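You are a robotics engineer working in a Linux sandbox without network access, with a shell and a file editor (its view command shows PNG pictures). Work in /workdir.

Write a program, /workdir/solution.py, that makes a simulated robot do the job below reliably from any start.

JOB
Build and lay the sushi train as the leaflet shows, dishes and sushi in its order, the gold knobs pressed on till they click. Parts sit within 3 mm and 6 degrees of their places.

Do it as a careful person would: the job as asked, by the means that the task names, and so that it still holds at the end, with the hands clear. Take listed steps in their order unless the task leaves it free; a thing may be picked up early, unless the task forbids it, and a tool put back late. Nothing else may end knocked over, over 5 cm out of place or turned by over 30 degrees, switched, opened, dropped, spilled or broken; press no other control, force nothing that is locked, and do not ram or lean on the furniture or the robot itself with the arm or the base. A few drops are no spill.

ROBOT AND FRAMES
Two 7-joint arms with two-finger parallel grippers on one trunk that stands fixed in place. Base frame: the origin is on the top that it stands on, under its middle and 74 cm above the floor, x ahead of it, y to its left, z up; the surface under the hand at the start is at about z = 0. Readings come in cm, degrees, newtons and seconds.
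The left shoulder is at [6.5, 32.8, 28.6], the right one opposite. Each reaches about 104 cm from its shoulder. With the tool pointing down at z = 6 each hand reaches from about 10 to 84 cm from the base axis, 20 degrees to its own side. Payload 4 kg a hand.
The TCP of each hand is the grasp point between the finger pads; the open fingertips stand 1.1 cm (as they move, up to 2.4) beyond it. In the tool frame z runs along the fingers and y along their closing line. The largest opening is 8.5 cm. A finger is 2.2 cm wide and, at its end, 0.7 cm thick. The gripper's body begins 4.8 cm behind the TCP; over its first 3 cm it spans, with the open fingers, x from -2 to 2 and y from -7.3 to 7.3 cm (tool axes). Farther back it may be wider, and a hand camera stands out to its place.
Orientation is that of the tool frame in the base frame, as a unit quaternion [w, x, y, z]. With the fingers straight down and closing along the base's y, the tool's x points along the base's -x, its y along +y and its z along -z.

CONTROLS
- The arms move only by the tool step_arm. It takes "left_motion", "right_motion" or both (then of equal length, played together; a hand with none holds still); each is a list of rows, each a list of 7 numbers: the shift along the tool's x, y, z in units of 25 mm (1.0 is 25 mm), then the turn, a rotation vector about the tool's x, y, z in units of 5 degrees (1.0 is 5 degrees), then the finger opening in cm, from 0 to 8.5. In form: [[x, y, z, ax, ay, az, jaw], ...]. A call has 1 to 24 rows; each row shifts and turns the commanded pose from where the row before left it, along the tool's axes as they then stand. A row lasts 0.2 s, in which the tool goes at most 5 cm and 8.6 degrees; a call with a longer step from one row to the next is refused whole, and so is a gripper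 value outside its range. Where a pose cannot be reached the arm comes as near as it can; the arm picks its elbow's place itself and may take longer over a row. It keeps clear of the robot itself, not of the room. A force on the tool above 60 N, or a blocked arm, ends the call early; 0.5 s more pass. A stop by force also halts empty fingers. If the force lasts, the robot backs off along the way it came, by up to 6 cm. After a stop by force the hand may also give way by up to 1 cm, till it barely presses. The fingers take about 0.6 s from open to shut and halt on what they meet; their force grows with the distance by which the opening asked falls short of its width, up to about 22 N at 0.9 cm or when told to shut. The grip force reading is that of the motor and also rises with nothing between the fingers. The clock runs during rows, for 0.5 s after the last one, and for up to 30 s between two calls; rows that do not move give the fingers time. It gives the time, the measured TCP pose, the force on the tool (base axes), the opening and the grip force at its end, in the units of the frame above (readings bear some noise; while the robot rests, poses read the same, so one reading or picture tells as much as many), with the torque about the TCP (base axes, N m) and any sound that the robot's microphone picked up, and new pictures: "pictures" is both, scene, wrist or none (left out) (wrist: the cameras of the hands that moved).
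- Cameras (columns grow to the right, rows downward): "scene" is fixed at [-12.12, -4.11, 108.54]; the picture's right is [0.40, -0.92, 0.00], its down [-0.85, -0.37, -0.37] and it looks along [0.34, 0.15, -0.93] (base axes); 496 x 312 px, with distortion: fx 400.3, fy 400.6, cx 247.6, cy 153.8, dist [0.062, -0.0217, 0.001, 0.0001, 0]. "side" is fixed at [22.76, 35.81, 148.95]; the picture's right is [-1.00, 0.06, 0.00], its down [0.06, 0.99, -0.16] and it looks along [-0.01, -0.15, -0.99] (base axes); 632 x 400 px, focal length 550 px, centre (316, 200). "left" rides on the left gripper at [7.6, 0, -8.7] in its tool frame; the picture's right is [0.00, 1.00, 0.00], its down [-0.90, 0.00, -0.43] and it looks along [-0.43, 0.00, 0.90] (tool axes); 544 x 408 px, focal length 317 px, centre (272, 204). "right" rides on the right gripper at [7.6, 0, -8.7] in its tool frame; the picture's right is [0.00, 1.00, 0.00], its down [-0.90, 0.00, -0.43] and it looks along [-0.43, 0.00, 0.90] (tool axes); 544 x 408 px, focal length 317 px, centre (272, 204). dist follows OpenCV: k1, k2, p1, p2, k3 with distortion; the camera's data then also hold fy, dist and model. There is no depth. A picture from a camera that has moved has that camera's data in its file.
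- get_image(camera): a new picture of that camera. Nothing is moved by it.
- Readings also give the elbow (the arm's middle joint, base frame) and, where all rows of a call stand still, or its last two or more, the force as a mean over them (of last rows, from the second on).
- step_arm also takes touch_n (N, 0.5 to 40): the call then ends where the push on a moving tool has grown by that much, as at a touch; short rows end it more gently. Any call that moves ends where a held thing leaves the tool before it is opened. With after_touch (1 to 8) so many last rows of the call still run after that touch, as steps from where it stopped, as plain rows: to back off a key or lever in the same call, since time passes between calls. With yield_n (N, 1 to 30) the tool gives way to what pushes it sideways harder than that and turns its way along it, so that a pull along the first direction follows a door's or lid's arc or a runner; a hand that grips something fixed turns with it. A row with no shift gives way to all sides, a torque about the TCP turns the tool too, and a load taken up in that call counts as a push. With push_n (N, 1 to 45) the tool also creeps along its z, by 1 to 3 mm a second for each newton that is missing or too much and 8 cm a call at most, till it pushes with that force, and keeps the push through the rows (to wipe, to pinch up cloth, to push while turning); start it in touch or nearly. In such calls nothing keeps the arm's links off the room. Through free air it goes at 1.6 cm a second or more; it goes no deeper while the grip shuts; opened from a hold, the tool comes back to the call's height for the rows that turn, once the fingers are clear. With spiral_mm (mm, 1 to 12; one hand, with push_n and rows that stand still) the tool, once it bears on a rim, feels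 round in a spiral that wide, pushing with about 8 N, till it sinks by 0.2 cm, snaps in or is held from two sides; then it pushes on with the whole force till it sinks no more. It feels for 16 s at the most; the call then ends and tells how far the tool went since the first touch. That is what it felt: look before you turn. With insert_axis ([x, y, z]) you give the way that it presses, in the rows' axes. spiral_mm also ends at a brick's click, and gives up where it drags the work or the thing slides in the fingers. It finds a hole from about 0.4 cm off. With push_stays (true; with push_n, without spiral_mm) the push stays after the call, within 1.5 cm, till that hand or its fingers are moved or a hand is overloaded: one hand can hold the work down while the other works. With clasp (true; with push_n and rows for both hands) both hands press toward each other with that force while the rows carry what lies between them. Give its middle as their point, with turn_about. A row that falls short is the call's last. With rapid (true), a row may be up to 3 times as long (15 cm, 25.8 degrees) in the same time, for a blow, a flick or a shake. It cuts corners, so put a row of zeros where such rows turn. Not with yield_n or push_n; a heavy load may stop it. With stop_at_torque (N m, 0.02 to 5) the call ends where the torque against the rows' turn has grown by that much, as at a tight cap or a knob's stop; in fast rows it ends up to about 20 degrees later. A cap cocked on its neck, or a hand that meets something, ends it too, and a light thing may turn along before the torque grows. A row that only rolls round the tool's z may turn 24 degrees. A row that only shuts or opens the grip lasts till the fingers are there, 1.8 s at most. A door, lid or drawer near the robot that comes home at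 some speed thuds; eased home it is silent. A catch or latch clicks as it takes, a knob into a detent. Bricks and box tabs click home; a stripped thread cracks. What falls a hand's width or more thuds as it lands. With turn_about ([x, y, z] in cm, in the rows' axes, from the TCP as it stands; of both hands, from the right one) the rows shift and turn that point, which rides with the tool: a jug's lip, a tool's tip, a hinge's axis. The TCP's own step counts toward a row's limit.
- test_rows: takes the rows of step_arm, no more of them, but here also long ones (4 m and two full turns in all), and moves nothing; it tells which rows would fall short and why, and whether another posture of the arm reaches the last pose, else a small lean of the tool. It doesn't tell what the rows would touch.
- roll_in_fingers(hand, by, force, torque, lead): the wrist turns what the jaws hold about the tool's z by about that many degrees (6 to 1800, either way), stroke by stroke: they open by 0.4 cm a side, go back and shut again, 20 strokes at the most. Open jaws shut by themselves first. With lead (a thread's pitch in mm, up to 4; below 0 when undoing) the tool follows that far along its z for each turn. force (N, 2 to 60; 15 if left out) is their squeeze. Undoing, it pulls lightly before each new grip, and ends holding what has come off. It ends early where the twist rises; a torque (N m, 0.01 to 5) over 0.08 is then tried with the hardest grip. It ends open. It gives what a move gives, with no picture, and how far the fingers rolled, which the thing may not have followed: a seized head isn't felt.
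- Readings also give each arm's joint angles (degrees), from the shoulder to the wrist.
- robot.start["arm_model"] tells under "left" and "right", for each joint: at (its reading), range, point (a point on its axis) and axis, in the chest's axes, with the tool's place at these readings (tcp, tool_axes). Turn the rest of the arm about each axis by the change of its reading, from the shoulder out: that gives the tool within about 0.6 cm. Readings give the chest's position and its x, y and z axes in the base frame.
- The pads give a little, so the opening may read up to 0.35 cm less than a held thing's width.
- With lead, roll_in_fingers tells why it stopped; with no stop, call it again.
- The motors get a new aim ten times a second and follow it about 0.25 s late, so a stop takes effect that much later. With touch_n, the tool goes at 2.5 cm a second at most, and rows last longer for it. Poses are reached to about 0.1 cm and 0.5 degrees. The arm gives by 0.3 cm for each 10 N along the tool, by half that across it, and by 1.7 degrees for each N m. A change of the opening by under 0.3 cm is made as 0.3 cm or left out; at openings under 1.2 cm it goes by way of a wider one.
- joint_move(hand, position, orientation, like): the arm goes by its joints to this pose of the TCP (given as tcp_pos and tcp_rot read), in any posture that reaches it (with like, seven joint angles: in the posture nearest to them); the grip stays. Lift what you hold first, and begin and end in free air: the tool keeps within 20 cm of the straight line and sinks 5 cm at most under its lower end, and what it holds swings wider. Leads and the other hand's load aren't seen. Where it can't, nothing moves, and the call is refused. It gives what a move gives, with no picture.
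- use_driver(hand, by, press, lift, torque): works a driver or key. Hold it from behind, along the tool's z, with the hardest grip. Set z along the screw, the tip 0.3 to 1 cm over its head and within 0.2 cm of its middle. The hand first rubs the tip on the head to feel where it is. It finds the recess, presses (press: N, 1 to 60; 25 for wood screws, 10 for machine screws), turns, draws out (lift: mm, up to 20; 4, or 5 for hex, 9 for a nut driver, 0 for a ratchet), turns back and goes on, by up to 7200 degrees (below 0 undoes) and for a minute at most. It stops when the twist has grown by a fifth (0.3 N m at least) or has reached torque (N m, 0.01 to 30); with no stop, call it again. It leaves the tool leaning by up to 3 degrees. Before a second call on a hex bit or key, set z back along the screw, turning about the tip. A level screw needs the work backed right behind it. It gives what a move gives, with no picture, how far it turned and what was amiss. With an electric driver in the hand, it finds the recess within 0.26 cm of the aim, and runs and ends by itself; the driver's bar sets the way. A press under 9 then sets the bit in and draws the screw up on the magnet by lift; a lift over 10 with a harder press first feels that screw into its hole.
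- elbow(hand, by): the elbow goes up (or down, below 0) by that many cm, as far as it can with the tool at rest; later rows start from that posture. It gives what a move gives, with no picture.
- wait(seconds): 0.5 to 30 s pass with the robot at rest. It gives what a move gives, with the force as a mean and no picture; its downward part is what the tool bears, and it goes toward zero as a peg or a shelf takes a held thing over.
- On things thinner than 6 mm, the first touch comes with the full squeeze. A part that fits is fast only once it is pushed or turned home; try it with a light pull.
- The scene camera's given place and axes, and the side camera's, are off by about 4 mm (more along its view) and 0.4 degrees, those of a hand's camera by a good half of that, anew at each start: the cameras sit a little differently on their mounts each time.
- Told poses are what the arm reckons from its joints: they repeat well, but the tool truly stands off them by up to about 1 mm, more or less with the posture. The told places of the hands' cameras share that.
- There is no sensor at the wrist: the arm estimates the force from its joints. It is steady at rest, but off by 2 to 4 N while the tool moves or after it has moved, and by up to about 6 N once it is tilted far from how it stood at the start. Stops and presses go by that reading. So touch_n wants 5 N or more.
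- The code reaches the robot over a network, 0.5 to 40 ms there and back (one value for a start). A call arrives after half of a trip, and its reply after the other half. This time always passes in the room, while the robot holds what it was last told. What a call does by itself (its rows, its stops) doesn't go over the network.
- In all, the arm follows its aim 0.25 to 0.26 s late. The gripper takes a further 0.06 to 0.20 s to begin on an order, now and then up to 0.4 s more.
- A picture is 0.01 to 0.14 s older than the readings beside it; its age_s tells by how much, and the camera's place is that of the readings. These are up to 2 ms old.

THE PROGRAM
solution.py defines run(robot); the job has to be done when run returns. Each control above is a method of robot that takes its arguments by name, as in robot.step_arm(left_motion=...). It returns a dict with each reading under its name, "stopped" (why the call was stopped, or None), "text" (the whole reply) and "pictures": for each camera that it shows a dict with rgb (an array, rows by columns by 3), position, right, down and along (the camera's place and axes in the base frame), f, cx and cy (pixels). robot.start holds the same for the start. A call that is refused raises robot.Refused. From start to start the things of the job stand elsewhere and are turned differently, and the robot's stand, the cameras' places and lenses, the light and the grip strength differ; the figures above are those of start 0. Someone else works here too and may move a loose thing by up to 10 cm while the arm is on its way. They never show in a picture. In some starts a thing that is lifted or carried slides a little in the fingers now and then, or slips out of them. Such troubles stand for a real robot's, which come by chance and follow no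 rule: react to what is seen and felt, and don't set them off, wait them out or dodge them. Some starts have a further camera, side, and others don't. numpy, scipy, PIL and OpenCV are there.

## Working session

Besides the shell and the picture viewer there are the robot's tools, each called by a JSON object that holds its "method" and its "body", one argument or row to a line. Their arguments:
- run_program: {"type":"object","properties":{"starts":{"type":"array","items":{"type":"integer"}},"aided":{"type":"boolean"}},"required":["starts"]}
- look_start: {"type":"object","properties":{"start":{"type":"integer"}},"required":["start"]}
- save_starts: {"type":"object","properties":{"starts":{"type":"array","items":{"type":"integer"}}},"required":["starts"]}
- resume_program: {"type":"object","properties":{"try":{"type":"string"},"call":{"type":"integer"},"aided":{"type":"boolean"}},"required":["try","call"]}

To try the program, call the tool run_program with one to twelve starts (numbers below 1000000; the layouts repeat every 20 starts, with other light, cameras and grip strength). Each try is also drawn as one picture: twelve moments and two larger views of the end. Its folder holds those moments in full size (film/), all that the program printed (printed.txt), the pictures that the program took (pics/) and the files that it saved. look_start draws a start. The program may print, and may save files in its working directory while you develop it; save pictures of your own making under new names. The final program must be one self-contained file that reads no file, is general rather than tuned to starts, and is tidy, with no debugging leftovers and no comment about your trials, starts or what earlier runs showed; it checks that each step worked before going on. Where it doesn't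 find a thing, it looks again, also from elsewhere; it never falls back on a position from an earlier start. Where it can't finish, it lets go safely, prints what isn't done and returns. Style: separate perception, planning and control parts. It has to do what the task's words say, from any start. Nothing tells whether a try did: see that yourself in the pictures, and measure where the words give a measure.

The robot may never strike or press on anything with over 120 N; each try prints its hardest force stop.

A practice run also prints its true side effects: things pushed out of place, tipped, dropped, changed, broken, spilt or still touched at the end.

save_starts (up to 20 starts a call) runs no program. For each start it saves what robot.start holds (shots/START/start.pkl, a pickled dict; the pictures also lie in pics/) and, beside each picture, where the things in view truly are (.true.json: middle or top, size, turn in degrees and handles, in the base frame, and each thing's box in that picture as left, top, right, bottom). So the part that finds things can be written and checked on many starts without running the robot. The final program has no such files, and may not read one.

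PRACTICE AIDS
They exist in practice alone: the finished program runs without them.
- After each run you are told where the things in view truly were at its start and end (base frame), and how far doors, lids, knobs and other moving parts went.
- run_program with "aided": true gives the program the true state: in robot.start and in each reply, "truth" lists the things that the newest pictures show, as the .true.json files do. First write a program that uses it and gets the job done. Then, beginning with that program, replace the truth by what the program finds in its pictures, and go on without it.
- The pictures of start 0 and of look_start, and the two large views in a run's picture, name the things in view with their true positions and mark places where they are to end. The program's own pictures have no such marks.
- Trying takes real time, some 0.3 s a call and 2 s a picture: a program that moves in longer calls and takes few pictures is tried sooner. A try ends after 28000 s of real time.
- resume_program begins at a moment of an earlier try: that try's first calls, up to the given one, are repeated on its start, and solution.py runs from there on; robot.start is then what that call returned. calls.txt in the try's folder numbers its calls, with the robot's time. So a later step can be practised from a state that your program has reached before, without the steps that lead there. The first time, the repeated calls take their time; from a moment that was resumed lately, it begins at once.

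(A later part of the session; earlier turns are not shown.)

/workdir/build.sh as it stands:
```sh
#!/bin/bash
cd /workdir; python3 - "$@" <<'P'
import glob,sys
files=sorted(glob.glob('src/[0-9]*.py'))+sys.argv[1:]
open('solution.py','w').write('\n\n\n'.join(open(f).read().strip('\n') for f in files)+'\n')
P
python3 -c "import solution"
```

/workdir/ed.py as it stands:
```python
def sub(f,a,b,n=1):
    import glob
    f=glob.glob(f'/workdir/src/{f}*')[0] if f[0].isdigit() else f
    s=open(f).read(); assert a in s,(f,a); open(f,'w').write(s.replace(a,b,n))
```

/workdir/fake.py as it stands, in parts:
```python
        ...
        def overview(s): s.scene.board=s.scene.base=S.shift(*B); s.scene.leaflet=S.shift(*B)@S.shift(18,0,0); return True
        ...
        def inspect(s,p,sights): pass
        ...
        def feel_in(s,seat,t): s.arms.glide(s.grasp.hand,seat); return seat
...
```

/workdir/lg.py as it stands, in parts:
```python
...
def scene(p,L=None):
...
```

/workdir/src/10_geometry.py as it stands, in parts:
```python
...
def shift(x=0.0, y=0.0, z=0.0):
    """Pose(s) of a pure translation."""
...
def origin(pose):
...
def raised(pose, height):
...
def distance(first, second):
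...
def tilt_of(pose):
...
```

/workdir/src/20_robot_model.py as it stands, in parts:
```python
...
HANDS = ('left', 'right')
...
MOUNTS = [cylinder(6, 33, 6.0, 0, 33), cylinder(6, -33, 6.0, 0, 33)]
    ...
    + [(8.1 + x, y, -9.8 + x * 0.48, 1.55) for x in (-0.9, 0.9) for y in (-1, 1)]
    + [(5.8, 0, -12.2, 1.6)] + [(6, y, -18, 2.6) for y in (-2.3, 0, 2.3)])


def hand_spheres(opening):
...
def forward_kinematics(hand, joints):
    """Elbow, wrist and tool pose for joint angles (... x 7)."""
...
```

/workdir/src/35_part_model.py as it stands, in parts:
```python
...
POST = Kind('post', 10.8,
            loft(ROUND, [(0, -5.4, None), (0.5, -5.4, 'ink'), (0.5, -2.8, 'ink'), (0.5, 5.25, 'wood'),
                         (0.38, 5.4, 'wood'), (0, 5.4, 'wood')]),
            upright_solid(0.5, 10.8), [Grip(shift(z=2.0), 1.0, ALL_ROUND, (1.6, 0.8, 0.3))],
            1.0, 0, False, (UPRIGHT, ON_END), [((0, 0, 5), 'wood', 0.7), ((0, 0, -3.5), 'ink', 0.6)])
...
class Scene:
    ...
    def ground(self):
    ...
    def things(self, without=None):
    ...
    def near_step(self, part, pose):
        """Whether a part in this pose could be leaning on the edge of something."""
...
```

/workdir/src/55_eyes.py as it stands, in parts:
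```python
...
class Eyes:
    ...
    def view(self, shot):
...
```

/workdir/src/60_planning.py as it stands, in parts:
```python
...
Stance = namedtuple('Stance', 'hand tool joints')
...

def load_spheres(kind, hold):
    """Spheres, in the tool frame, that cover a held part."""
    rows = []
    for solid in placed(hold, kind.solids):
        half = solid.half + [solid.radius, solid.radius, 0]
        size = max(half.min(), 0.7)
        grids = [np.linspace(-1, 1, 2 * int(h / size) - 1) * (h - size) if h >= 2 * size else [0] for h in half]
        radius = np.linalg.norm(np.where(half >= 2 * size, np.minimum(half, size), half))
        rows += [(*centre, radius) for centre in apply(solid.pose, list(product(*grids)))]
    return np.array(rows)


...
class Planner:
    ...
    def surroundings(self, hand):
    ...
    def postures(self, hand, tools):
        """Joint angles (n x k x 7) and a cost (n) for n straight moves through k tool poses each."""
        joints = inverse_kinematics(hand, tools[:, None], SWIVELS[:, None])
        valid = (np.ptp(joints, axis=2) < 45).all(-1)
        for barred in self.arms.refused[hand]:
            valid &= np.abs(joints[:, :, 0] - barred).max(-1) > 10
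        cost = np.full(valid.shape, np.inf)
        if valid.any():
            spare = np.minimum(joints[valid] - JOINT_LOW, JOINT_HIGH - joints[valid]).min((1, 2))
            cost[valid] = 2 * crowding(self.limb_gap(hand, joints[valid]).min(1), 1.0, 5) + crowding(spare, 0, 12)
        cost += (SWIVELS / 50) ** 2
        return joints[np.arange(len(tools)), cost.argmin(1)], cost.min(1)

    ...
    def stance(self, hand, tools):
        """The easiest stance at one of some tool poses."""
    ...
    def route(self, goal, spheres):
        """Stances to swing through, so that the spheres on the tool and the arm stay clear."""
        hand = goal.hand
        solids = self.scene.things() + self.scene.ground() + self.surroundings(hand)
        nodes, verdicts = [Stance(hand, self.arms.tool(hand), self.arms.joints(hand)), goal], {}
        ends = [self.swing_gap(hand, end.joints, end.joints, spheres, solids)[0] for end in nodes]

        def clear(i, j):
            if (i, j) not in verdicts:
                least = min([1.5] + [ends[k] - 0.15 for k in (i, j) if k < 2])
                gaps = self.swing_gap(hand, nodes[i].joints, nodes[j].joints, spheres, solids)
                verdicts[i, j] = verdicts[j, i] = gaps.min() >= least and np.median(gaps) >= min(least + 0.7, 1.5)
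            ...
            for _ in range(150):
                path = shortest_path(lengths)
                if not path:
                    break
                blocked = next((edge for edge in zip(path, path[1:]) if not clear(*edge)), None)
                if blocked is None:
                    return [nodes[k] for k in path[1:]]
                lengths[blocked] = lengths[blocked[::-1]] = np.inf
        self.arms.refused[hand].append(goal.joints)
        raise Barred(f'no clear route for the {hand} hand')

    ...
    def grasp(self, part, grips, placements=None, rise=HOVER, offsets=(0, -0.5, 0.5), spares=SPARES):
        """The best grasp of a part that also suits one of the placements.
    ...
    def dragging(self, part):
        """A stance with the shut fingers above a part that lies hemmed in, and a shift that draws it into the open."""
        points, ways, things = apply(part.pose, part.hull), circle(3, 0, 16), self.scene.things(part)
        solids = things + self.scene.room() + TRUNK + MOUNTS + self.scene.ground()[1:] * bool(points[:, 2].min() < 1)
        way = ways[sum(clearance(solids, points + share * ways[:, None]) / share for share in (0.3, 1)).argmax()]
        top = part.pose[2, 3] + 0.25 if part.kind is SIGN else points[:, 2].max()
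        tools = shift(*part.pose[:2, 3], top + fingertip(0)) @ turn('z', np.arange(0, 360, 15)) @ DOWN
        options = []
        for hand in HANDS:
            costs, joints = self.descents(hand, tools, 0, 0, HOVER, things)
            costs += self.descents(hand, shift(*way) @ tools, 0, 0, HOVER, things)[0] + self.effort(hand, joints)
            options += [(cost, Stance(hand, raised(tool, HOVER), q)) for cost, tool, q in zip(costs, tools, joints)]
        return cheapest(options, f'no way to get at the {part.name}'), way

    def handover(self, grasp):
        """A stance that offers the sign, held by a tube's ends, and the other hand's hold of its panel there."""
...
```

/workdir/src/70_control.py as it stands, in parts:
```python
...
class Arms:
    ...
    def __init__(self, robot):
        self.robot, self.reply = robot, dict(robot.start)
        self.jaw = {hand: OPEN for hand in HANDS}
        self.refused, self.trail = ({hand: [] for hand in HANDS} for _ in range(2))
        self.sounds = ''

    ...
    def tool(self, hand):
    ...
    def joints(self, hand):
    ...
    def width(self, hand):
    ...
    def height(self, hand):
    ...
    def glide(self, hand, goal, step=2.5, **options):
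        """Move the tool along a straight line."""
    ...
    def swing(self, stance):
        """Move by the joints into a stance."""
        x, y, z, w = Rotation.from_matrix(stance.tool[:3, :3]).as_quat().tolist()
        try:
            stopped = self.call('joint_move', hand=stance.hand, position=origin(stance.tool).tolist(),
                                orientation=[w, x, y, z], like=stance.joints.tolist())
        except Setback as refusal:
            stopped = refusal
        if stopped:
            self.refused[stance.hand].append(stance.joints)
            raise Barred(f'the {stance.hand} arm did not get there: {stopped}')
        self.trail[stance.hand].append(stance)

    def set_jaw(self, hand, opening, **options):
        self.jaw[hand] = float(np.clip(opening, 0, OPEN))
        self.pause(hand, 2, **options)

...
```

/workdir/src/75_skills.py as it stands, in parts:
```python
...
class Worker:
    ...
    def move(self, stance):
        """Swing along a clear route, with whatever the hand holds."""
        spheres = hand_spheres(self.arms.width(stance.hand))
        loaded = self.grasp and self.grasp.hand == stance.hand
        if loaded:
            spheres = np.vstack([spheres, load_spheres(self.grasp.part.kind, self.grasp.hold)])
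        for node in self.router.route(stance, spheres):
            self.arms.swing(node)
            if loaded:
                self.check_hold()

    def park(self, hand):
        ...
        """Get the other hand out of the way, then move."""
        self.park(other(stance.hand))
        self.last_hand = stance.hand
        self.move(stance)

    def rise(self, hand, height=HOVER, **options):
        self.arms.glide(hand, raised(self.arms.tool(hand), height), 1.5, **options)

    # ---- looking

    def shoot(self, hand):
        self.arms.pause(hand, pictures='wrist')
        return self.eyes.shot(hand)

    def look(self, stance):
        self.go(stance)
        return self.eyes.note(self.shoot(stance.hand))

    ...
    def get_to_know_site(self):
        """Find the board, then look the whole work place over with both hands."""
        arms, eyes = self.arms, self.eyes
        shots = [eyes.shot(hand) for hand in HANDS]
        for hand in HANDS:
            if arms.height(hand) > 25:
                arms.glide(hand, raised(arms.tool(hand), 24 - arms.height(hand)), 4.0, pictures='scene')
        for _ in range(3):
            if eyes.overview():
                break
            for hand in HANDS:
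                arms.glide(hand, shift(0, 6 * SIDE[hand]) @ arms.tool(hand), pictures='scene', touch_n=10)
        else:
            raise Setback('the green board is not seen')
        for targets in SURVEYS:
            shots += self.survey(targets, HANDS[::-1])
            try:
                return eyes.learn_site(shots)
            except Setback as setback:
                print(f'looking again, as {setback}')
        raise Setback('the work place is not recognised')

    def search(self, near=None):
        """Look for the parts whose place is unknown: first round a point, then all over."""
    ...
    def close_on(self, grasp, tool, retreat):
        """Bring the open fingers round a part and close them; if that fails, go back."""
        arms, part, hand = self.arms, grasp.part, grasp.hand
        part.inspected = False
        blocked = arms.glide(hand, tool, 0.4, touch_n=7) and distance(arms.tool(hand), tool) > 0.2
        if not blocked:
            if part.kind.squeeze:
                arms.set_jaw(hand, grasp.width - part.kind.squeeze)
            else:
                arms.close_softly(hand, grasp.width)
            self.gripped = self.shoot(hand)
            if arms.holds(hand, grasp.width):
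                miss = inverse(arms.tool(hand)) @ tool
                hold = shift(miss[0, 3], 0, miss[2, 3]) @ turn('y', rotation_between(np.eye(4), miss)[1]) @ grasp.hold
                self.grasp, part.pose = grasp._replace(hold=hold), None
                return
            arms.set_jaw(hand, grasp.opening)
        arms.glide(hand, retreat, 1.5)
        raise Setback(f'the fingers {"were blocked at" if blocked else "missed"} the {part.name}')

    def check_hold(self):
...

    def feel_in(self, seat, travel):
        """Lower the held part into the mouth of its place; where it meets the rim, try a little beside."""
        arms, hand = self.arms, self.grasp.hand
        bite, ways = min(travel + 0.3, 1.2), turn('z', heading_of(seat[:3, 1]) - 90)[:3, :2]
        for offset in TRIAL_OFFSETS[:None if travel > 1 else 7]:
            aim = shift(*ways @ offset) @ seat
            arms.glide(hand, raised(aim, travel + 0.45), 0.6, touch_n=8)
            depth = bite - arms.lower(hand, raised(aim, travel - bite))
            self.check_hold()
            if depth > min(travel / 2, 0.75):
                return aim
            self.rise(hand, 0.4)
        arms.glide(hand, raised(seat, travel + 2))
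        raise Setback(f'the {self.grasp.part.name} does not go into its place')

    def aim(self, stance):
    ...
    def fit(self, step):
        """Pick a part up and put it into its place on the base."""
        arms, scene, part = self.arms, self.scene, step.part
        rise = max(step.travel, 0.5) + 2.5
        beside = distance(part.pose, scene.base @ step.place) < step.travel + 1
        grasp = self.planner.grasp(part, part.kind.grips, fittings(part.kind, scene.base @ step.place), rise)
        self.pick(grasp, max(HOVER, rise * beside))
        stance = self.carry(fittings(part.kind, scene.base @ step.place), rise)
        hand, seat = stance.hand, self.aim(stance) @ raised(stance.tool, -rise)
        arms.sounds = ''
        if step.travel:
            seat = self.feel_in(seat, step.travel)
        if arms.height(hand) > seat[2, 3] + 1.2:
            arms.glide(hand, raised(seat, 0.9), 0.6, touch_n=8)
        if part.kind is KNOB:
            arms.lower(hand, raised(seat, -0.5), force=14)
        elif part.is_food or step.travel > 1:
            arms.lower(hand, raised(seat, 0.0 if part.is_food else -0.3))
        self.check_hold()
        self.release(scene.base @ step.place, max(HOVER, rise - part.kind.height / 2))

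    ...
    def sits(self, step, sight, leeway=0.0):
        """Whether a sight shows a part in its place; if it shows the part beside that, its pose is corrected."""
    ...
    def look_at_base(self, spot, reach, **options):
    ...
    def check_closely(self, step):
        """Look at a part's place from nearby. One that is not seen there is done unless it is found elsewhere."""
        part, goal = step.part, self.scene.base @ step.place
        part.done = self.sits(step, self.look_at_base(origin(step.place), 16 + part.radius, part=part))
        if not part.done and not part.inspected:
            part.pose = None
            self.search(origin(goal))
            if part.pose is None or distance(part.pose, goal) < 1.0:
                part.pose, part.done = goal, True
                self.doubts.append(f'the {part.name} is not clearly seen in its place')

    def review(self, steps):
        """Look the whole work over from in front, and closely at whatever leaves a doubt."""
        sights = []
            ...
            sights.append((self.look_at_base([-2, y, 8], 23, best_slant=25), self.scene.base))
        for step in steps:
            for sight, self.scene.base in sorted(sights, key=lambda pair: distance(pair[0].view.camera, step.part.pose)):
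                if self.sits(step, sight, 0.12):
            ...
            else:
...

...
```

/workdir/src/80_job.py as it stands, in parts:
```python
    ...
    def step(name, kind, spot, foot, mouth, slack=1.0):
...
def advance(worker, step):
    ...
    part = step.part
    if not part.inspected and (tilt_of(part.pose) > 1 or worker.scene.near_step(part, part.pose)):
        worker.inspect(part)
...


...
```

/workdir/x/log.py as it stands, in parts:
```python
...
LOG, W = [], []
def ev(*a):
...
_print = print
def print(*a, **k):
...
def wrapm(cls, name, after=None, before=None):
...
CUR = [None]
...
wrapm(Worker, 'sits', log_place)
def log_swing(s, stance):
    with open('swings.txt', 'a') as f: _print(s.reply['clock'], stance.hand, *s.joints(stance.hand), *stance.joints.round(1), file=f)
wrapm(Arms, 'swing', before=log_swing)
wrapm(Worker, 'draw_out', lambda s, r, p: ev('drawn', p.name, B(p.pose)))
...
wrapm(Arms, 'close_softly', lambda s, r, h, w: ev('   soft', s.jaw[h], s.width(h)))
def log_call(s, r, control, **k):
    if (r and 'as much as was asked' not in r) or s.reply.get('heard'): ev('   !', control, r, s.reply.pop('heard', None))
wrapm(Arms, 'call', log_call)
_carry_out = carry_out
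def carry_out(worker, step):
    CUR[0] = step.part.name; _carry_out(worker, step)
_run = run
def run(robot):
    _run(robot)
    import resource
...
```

View /workdir/v/m.png

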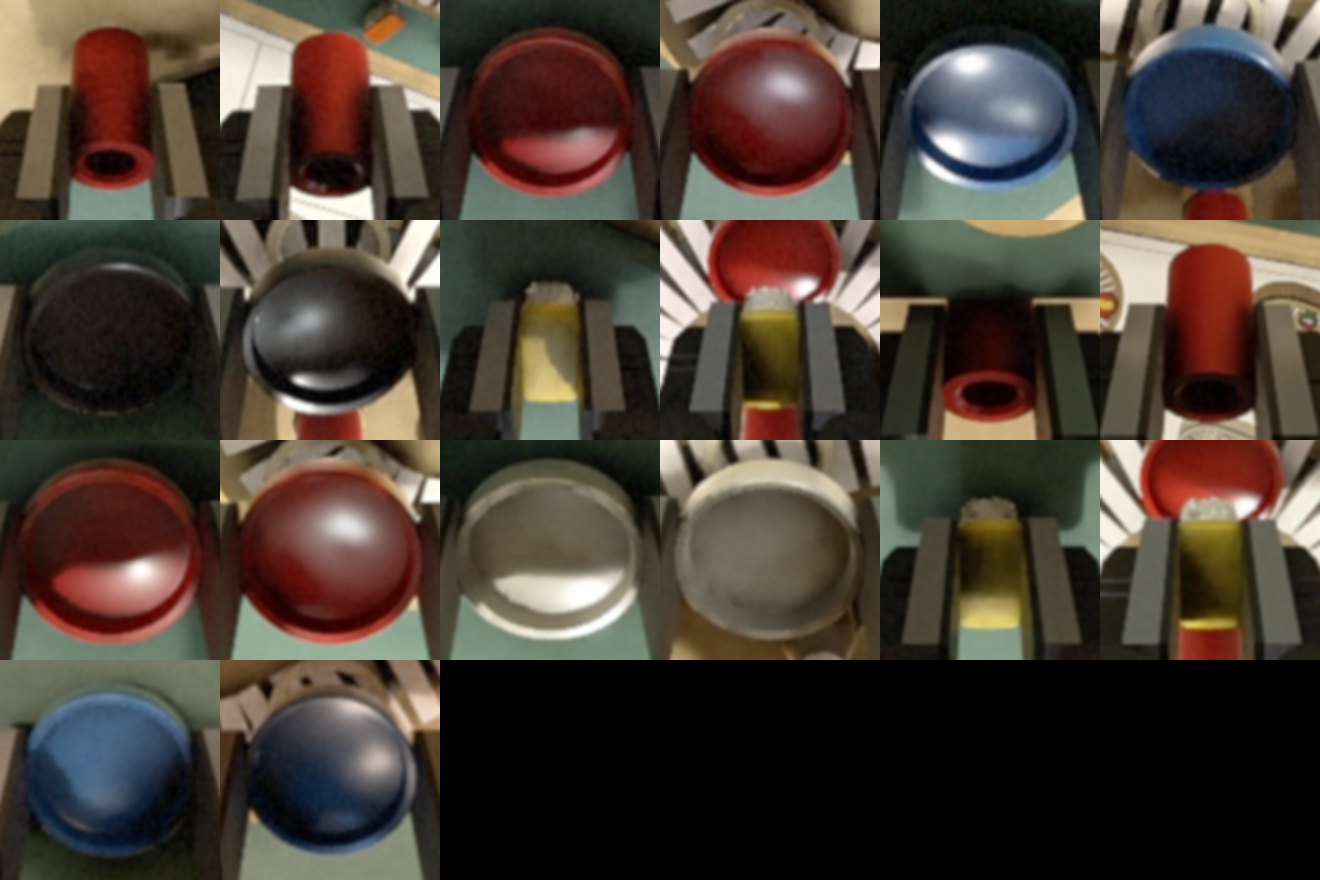

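```bash
cd /workdir && export OMP_NUM_THREADS=1 && python3 - <<'E'
from ed import sub
sub('20', """    + [(5.8, 0, -12.2, 1.6)] + [(6, y, -18, 2.6) for y in (-2.3, 0, 2.3)])""",
"""    + [(5.8, 0, -12.2, 1.6)] + [(6, y, -18, 2.6) for y in (-2.3, 0, 2.3)]
    + [(-4.3, y, z, 1.3) for y in (-0.85, 0.85) for z in (-9.3, -10.9)])""")
sub('60', """def load_spheres(kind, hold):""", '''def in_stages(start, goal):
    """Stances that divide a swing so that each tilts the hand only a little; a loaded arm then goes straight."""
    tools = forward_kinematics(goal.hand, np.linspace(start, goal.joints, 20))[2]
    tilting = np.degrees(np.linalg.norm(np.diff(tools[:, 2, :3], axis=0), axis=1).sum())
    stages = np.linspace(start, goal.joints, 2 + int(tilting / 21))[1:-1]
    return [Stance(goal.hand, forward_kinematics(goal.hand, joints)[2], joints) for joints in stages] + [goal]


def load_spheres(kind, hold):''')
sub('60', "solids = self.scene.things() + self.scene.ground() + self.surroundings(hand)", "solids = self.scene.things() + self.scene.ground() + self.surroundings(hand) + MOUNTS")
sub('60', "self.arms.refused[hand].append(goal.joints)", "self.arms.bar(goal)")
sub('60', """        for barred in self.arms.refused[hand]:
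            valid""", """        for barred in self.arms.barred[hand]:
            valid""")
sub('60', """        for barred in self.arms.refused[hand]:
            fit""", """        for barred in self.arms.barred[hand]:
            fit""")
sub('70', "self.refused, self.trail =", "self.barred, self.trail =")
sub('70', "self.refused[stance.hand].append(stance.joints)", "self.bar(stance)")
sub('70', """    def set_jaw(self""", '''    def bar(self, stance):
        """Note a posture that has not worked, so that it is not planned again."""
        self.barred[stance.hand].append(stance.joints)

    def set_jaw(self''')
sub('75', """        spheres = hand_spheres(self.arms.width(stance.hand))
        loaded = self.grasp and self.grasp.hand == stance.hand
        if loaded:
            spheres = np.vstack([spheres, load_spheres(self.grasp.part.kind, self.grasp.hold)])
        for node in self.router.route(stance, spheres):
            self.arms.swing(node)
            if loaded:
                self.check_hold()
""", """        arms, grasp, spheres = self.arms, self.grasp, hand_spheres(self.arms.width(stance.hand))
        if grasp and grasp.hand == stance.hand:
            for node in self.router.route(stance, np.vstack([spheres, load_spheres(grasp.part.kind, grasp.hold)])):
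                for stage in in_stages(arms.joints(stance.hand), node):
                    try:
                        arms.swing(stage)
                    finally:
                        self.check_hold()
        else:
            for node in self.router.route(stance, spheres):
                arms.swing(node)
""")
sub('75', """    # ---- looking
""", '''    def come_down(self, hand):
        """Lower a hand to working height; a high one draws back first, as its wrist may reach over a shelf."""
        x, _, z = origin(self.arms.tool(hand))
        if z > 30 and x > 26:
            self.arms.glide(hand, shift(26 - x) @ self.arms.tool(hand), touch_n=12)
        self.rise(hand, min(24 - z, 0), touch_n=12, pictures='scene')

    # ---- looking
''')
sub('75', """        for hand in HANDS:
            if arms.height(hand) > 25:
                arms.glide(hand, raised(arms.tool(hand), 24 - arms.height(hand)), 4.0, pictures='scene')
        for _ in range(3):
            if eyes.overview():
                break
""", """        found = eyes.overview()
        for hand in HANDS:
            self.come_down(hand)
        for _ in range(3):
            if found or eyes.overview():
                break
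""")
sub('75', """        arms.glide(hand, retreat, 1.5)
        raise""", """        arms.glide(hand, retreat, 1.5)
        arms.bar(grasp.hover)
        raise""")
sub('75', "def feel_in(self, seat, travel):", "def feel_in(self, stance, seat, travel):")
sub('75', "arms, hand = self.arms, self.grasp.hand\n        bite", "arms, hand = self.arms, stance.hand\n        bite")
sub('75', """        arms.glide(hand, raised(seat, travel + 2))
""", """        arms.glide(hand, raised(seat, travel + 2))
        arms.bar(stance)
""")
sub('75', "self.feel_in(seat, step.travel)", "self.feel_in(stance, seat, step.travel)")
sub('75', '''        """Look at a part's place from nearby. One that is not seen there is done unless it is found elsewhere."""
        part, goal = step.part, self.scene.base @ step.place
        part.done = self.sits(step, self.look_at_base(origin(step.place), 16 + part.radius, part=part))
        if not part.done and not part.inspected:
            part.pose = None
            self.search(origin(goal))
            if part.pose is None or distance(part.pose, goal) < 1.0:
                part.pose, part.done = goal, True
                self.doubts.append(f'the {part.name} is not clearly seen in its place')
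''', '''        """Look at a part's place from another side; if the part is not seen to stand there, find out how it lies."""
        part, goal = step.part, self.scene.base @ step.place
        seen_from = origin(goal) - origin(self.eyes.sights[-1].view.camera)
        sight = self.look_at_base(origin(step.place), 16 + part.radius, apart=[seen_from], part=part)
        part.done = self.sits(step, sight)
        if part.done or part.inspected:
            return
        try:
            self.inspect(part)
            part.done = distance(part.pose, goal) < step.slack + 0.15 and tilt_of(part.pose) < 8
        except Setback:
            self.search(origin(goal))
            if part.pose is None:
                part.done = True
                self.doubts.append(f'the {part.name} was put in its place, but is not seen there')
        if part.done:
            part.pose = goal
''')
sub('75', '''        """Look the whole work over from in front, and closely at whatever leaves a doubt."""''', '''        """Look the work over from in front, and closely at whatever leaves a doubt; the posts are hidden by now."""''')
sub('75', "        for step in steps:\n            for sight, self.scene.base", "        for step in (step for step in steps if step.part.kind is not POST):\n            for sight, self.scene.base")
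sub('80', "if not part.inspected and (tilt_of(part.pose) > 1 or worker.scene.near_step(part, part.pose)):", "if not part.inspected:")
sub('80', """    except Setback as setback:
        print(f'giving up: {setback}')""", """    except Exception as trouble:
        print(f'giving up: {trouble!r}')""")
sub('x/log.py', """def log_swing(s, stance):
    with open('swings.txt', 'a') as f: _print(s.reply['clock'], stance.hand, *s.joints(stance.hand), *stance.joints.round(1), file=f)
wrapm(Arms, 'swing', before=log_swing)""", """SW = [0, 0]
def log_swing(s, stance):
    with open('swings.txt', 'a') as f: _print(s.reply['clock'], stance.hand, *s.joints(stance.hand), *stance.joints.round(1), file=f)
    SW[1] = (s.reply['clock'] + time.process_time() - SW[0], s.joints(stance.hand))
def log_swung(s, r, stance):
    d = np.abs(s.joints(stance.hand) - SW[1][1]).max(); e = s.reply['clock'] - SW[1][0] - .71 - .05 * d
    if e > 0.9: ev('   detour? %.1f' % e, stance.hand, W[0].grasp and W[0].grasp.part.name, SW[1][1].round(), stance.joints.round())
wrapm(Arms, 'swing', log_swung, log_swing)""")
sub('x/log.py', "def log_call(s, r, control, **k):\n", "def log_call(s, r, control, **k):\n    SW[0] = time.process_time()\n")
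sub('x/log.py', """    CUR[0] = step.part.name; _carry_out(worker, step)""", """    CUR[0] = step.part.name
    try: _carry_out(worker, step)
    except Exception:
        import traceback; ev(traceback.format_exc()); raise""")
E
grep -n 'refused' src/*.py fake.py mock.py; cat fake.py; ./build.sh
```

```text
src/70_control.py:18:            raise Setback(f'{control} was refused: {refusal}')
"""Plan the whole job on true poses with a kinematic mock and fake eyes."""
from data import *
from mock import Mock
import sys,os,io,contextlib
from multiprocessing import Pool
KN=pickle.load(open('/workdir/knobs.pkl','rb'))
def world(n):
    T=truth(n); B=np.array([33.8,-4,0])+shift(n); f=f'/workdir/runs/012_start{n%20+20}/gt.pkl'; out=[]
    G=pickle.load(open(f,'rb')) if os.path.exists(f) else None
    for k,t in enumerate(T):
        K=kind(t['name']); c=np.array(t['centre']); P=S.shift(*c)@S.turn('z',t['yaw'])
        if t['tilt']>3:
            if G: P=G[k]
            else:
                r=c-B; hd=(0 if r[0]>0 else 180) if abs(r[0])-15>abs(r[1])-39 else (90 if r[1]>0 else -90); P=S.shift(*c)@S.turn('z',hd)@S.turn('y',t['tilt'])
        out.append((t['name'],K,S.levelled(K,P)))
    kn=KN.get(n%20+20) or []
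    for k in range(2): out.append(('knob',S.KNOB,S.shift(*kn[k]) if len(kn)==2 else None))
    return B,out
def assign(parts,W):
    W=list(W); R={}
    for p in parts:
        k=next(k for k,(nm,K,P) in enumerate(W) if K.name==p.kind.name and (K.name not in('dish','nigiri') or nm.split()[0]==p.name.split()[0])); R[p]=W.pop(k)[2]
    return R
def one(n,verbose=False):
    B,W=world(n); m=Mock(n); log=[]
    class V: camera=np.eye(4)
    class Eyes(S.Eyes):
        def overview(s): s.scene.board=s.scene.base=S.shift(*B); s.scene.leaflet=S.shift(*B)@S.shift(18,0,0); return True
        def learn_site(s,shots):
            for p,P in assign(s.scene.parts,W).items(): p.pose=P
            for p in s.scene.parts:
                if p.pose is None: p.pose=S.shift(*w.planner.free_spots(p,B+[0,25,0])[0][0])@S.shift(z=1.1)
        def note(s,shot,held=()):
            v=V(); v.view=V(); v.view.camera=shot.tool@S.CAMERA_MOUNT; return v
        def inspect(s,p,sights): pass
        def track(s,p,pose,sights): return pose
        def fit_base(s,sight): pass
        def has_slid(s,*a): return False
        def seen_at(s,p,g,sight): return g
    class Wk(S.Worker):
        def pick(s,g,*a):
            log.append(f"{g.part.name[:9]}:{g.hand[0]}{180-S.tilt_of(g.hover.tool):.0f}" + ('n' if g.opening-g.width<1 else '')); super().pick(g,*a)
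        def release(s,pose,*a):
            log[-1]+=f">{180-S.tilt_of(s.arms.tool(s.grasp.hand)):.0f}"+(f"@{(S.origin(pose)-B)[:2].round(0)}" if pose[2,3]<5.9 else ''); super().release(pose,*a)
        def press_home(s,*a): pass
        def feel_in(s,seat,t): s.arms.glide(s.grasp.hand,seat); return seat
        def __init__(s,r,sc):
            nonlocal w; super().__init__(r,sc); s.eyes=Eyes(s.arms,sc); s.arms.holds=lambda h,w:True; w=s
    class J:
        def __init__(s,*a): pass
        def polished(s,p): return S.Match(p,1,1,1)
    w=None; o=(S.Worker,S.Judge); S.Worker,S.Judge=Wk,J; t=time.time(); buf=io.StringIO()
    try:
        with contextlib.redirect_stdout(buf): S.run(m)
    finally: S.Worker,S.Judge=o
    odd=[l for l in log if verbose or not l.endswith(('l0>0','r0>0'))]
    return f"{n} cpu{time.time()-t:.0f} clock{m.r['clock']:.0f} "+' '.join(odd)+'\n   '+buf.getvalue()[-400:].replace('the sushi train is built and laid\n','').replace('\n',' | ')
if __name__=='__main__':
    cv2.setNumThreads(0)
    with Pool(2) as P:
        for r in P.imap(one,[int(a) for a in sys.argv[1:]] or range(20)): print(r.rstrip(),flush=True)
```

```bash
cd /workdir && export OMP_NUM_THREADS=1 OPENBLAS_NUM_THREADS=1 && sed -i 's/def feel_in(s,seat,t)/def feel_in(s,st,seat,t)/' fake.py && timeout 570 python3 fake.py | cut -c1-420
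```

```text
0 cpu29 clock747 right kno:l20>20 red dish:r10>10 blue dish:r2>20@[-11.  21.] blue dish:r10>10 green dis:r10>10 black dis:l10>40@[-11. -25.] black dis:r10>10
1 cpu28 clock748 soy flask:l10>10 right sle:l20>20 left knob:l10>10 right kno:l20>20 red dish:r10>10 blue dish:l10>10 green dis:l1>40@[ -5. -33.] green dis:r10>10 black dis:r23>0@[  3. -29.] black dis:r10>10 cucumber :r10n>10
2 cpu29 clock786 right sle:l20>60@[-11.  31.] right sle:l20>20 sign:l0>10@[-1. 23.] red dish:r35>20@[ 11. -35.] red dish:r10>10 blue dish:r28>40@[-11. -35.] blue dish:r20>20 green dis:r10>10 black dis:r10>10
3 cpu35 clock960 soy flask:r0>0@[-11.  23.] soy flask:r30>50@[-11.  23.] soy flask:l10>10 left slee:l20>20 right sle:l21>60@[-11.  31.] right sle:l20>20 sign:l10>10 red dish:r10>10 blue dish:r20>20 green dis:r10>10 black dis:r20>20 carrot su:l4>0@[ -3. -25.] carrot su:r20>60@[ -7. -31.] roll sush:r7>60@[ 11. -35.]
4 cpu34 clock857 soy flask:l20>20 right sle:l10>10 sign:l0>10@[-1. 25.] sign:l10>10 red dish:r10>10 blue dish:r21>30@[ -7. -31.] blue dish:r10>10 green dis:r39>40@[-11. -35.] green dis:r20>20 black dis:r10>10 egg sushi:r10>10 beetroot :r0n>0
5 cpu41 clock770 soy flask:r10>10 left slee:l20>20 sign:l20>20 left knob:l10>10 right kno:l10>10 red dish:r10>10 blue dish:l10>10 green dis:r40>40 black dis:l10>10 egg sushi:r40>40
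   trying another posture, as no clear route for the right hand |
6 cpu30 clock713 sign:l10>10 right kno:l20>20 red dish:r10>10 blue dish:l10>10 green dis:r10>10 black dis:l15>40@[ -5. -25.] black dis:r10>10
7 cpu34 clock754 right sle:l20>20 sign:l10>10 red dish:r18>30@[ 11. -19.] red dish:r10>10 blue dish:l10>10 green dis:r21>50@[-11. -29.] green dis:r20>20 black dis:r10>10
8 cpu26 clock694 left slee:l20>20 left knob:l10>10 red dish:r10>10 blue dish:r20>20 green dis:r10>10 black dis:r10>10
9 cpu32 clock740 left slee:l10>10 right kno:l20>20 red dish:r10>10 blue dish:r10>10 green dis:l18>30@[-11. -19.] green dis:r10>10 black dis:r10>10
10 cpu40 clock808 soy flask:l20>20 sign:l2>10@[-9. 21.] sign:l10>10 red dish:r14>30@[ -3. -25.] red dish:r10>10 blue dish:r20>20 green dis:r10>10 black dis:l17>30@[-11. -23.] black dis:l10>10
11 cpu33 clock779 left slee:l20>20 right sle:l20>60@[11. 27.] right sle:l10>10 red dish:r10>10 blue dish:r26>20@[ -3. -31.] blue dish:r10>10 green dis:r20>20 black dis:r10>10 cucumber :r25>50@[  7. -35.]
12 cpu24 clock805 soy flask:l10>10 left slee:l20>20 sign:l14>0@[-9. 21.] sign:l10>10 red dish:r10>10 blue dish:l10>10 green dis:r20>20 black dis:l10>10 egg sushi:r11>60@[ -5. -35.] egg sushi:r10>10
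13 cpu30 clock875 soy flask:r28>60@[-11.  31.] left slee:l20>20 right sle:l40>40@[-11.  21.] right sle:l20>20 sign:l4>0@[-1. 23.] red dish:r10>10 blue dish:l10>10 green dis:l10>10 black dis:l10>10
14 cpu36 clock817 left slee:l10>10 red dish:r10>10 blue dish:l19>40@[-11. -19.] blue dish:l10>10 green dis:r30>30 black dis:l6>20@[-11. -21.] black dis:l10>10
15 cpu26 clock733 left slee:l20>20 left knob:l10>10 right kno:l20>20 red dish:r2>20@[ 11. -21.] red dish:r10>10 blue dish:r10>10 green dis:r10>10 black dis:l10>10 beetroot :r0n>0
16 cpu22 clock697 left slee:l20>20 red dish:r10>10 blue dish:r10>10 green dis:r10>10 black dis:r10>10
17 cpu46 clock903 soy flask:r10>10 left slee:l20>20 right sle:l22>60@[11. 27.] right sle:l10>10 sign:l10>10 red dish:r10>10 blue dish:r40>40 green dis:l10>10 black dis:l24>20@[-11. -21.] black dis:l10>10 egg sushi:r12>60@[ -1. -35.] egg sushi:r10>10 roll sush:r8>60@[ 11. -27.] beetroot :r0>0@[  5. -25.] cucumber :r40n>40
   trying another posture, as no clear route for the right hand |
18 cpu32 clock872 soy flask:l46>30@[-11.  21.] soy flask:l10>10 right sle:l20>60@[-11.  31.] right sle:l20>20 red dish:r10>10 blue dish:l20>20 green dis:r29>10@[ -5. -31.] green dis:r10>10 black dis:l29>30@[-11. -21.] black dis:l10>10 egg sushi:r17>50@[ -7. -35.] egg sushi:r10>10
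19 cpu26 clock731 sign:l10>10 left knob:l10>10 red dish:r25>10@[  5. -35.] red dish:r10>10 blue dish:r10>10 green dis:l10>10 black dis:r20>20 egg sushi:r10n>10@[ -1. -27.]
```

```bash
cd /workdir && ./build.sh x/log.py && cat t24.py
```

```text
"""final true errors per run, from the truths seen in the log after each part was placed"""
from lg import *
from t21 import tname
import glob,re
def finals(run):
    L=read(run); n=int(run.split('start')[1]); B=np.array([33.8,-4,0])+shift(n); steps=S.leaflet_steps(); out={}
    for s in steps:
        goal=B+S.origin(s.place)
        for p in L[::-1]:
            T=[t for t in p['truth'] or [] if tname(s.part.name) in t['name'] and np.linalg.norm(t['centre']-goal)<1.5]
            if T: out[s.part.name]=np.r_[T[0]['centre']-goal,S.wrap(T[0]['yaw']-90,180) if s.part.kind.period else 0,T[0]['tilt']]; break
    return out,L[-1]['base'][:3,3]-B
if __name__=='__main__':
  import collections; D=collections.defaultdict(list)
  for d in sorted(glob.glob(f'runs/{sys.argv[1]}*')):
    o,b=finals(d[5:])
    for k,v in o.items(): D[k].append(v)
    if len(sys.argv)>2: print(d[5:],b[:2].round(2),*[f"{k[:3]}{v[:2].round(2)}" for k,v in o.items() if 'sushi' in k])
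  for k,v in D.items():
    v=np.array(v); print(f'{k:15}',len(v),v.mean(0).round(2),v.std(0).round(2),'max',np.linalg.norm(v[:,:3],axis=1).max().round(2),np.abs(v[:,3:]).max(0))
```

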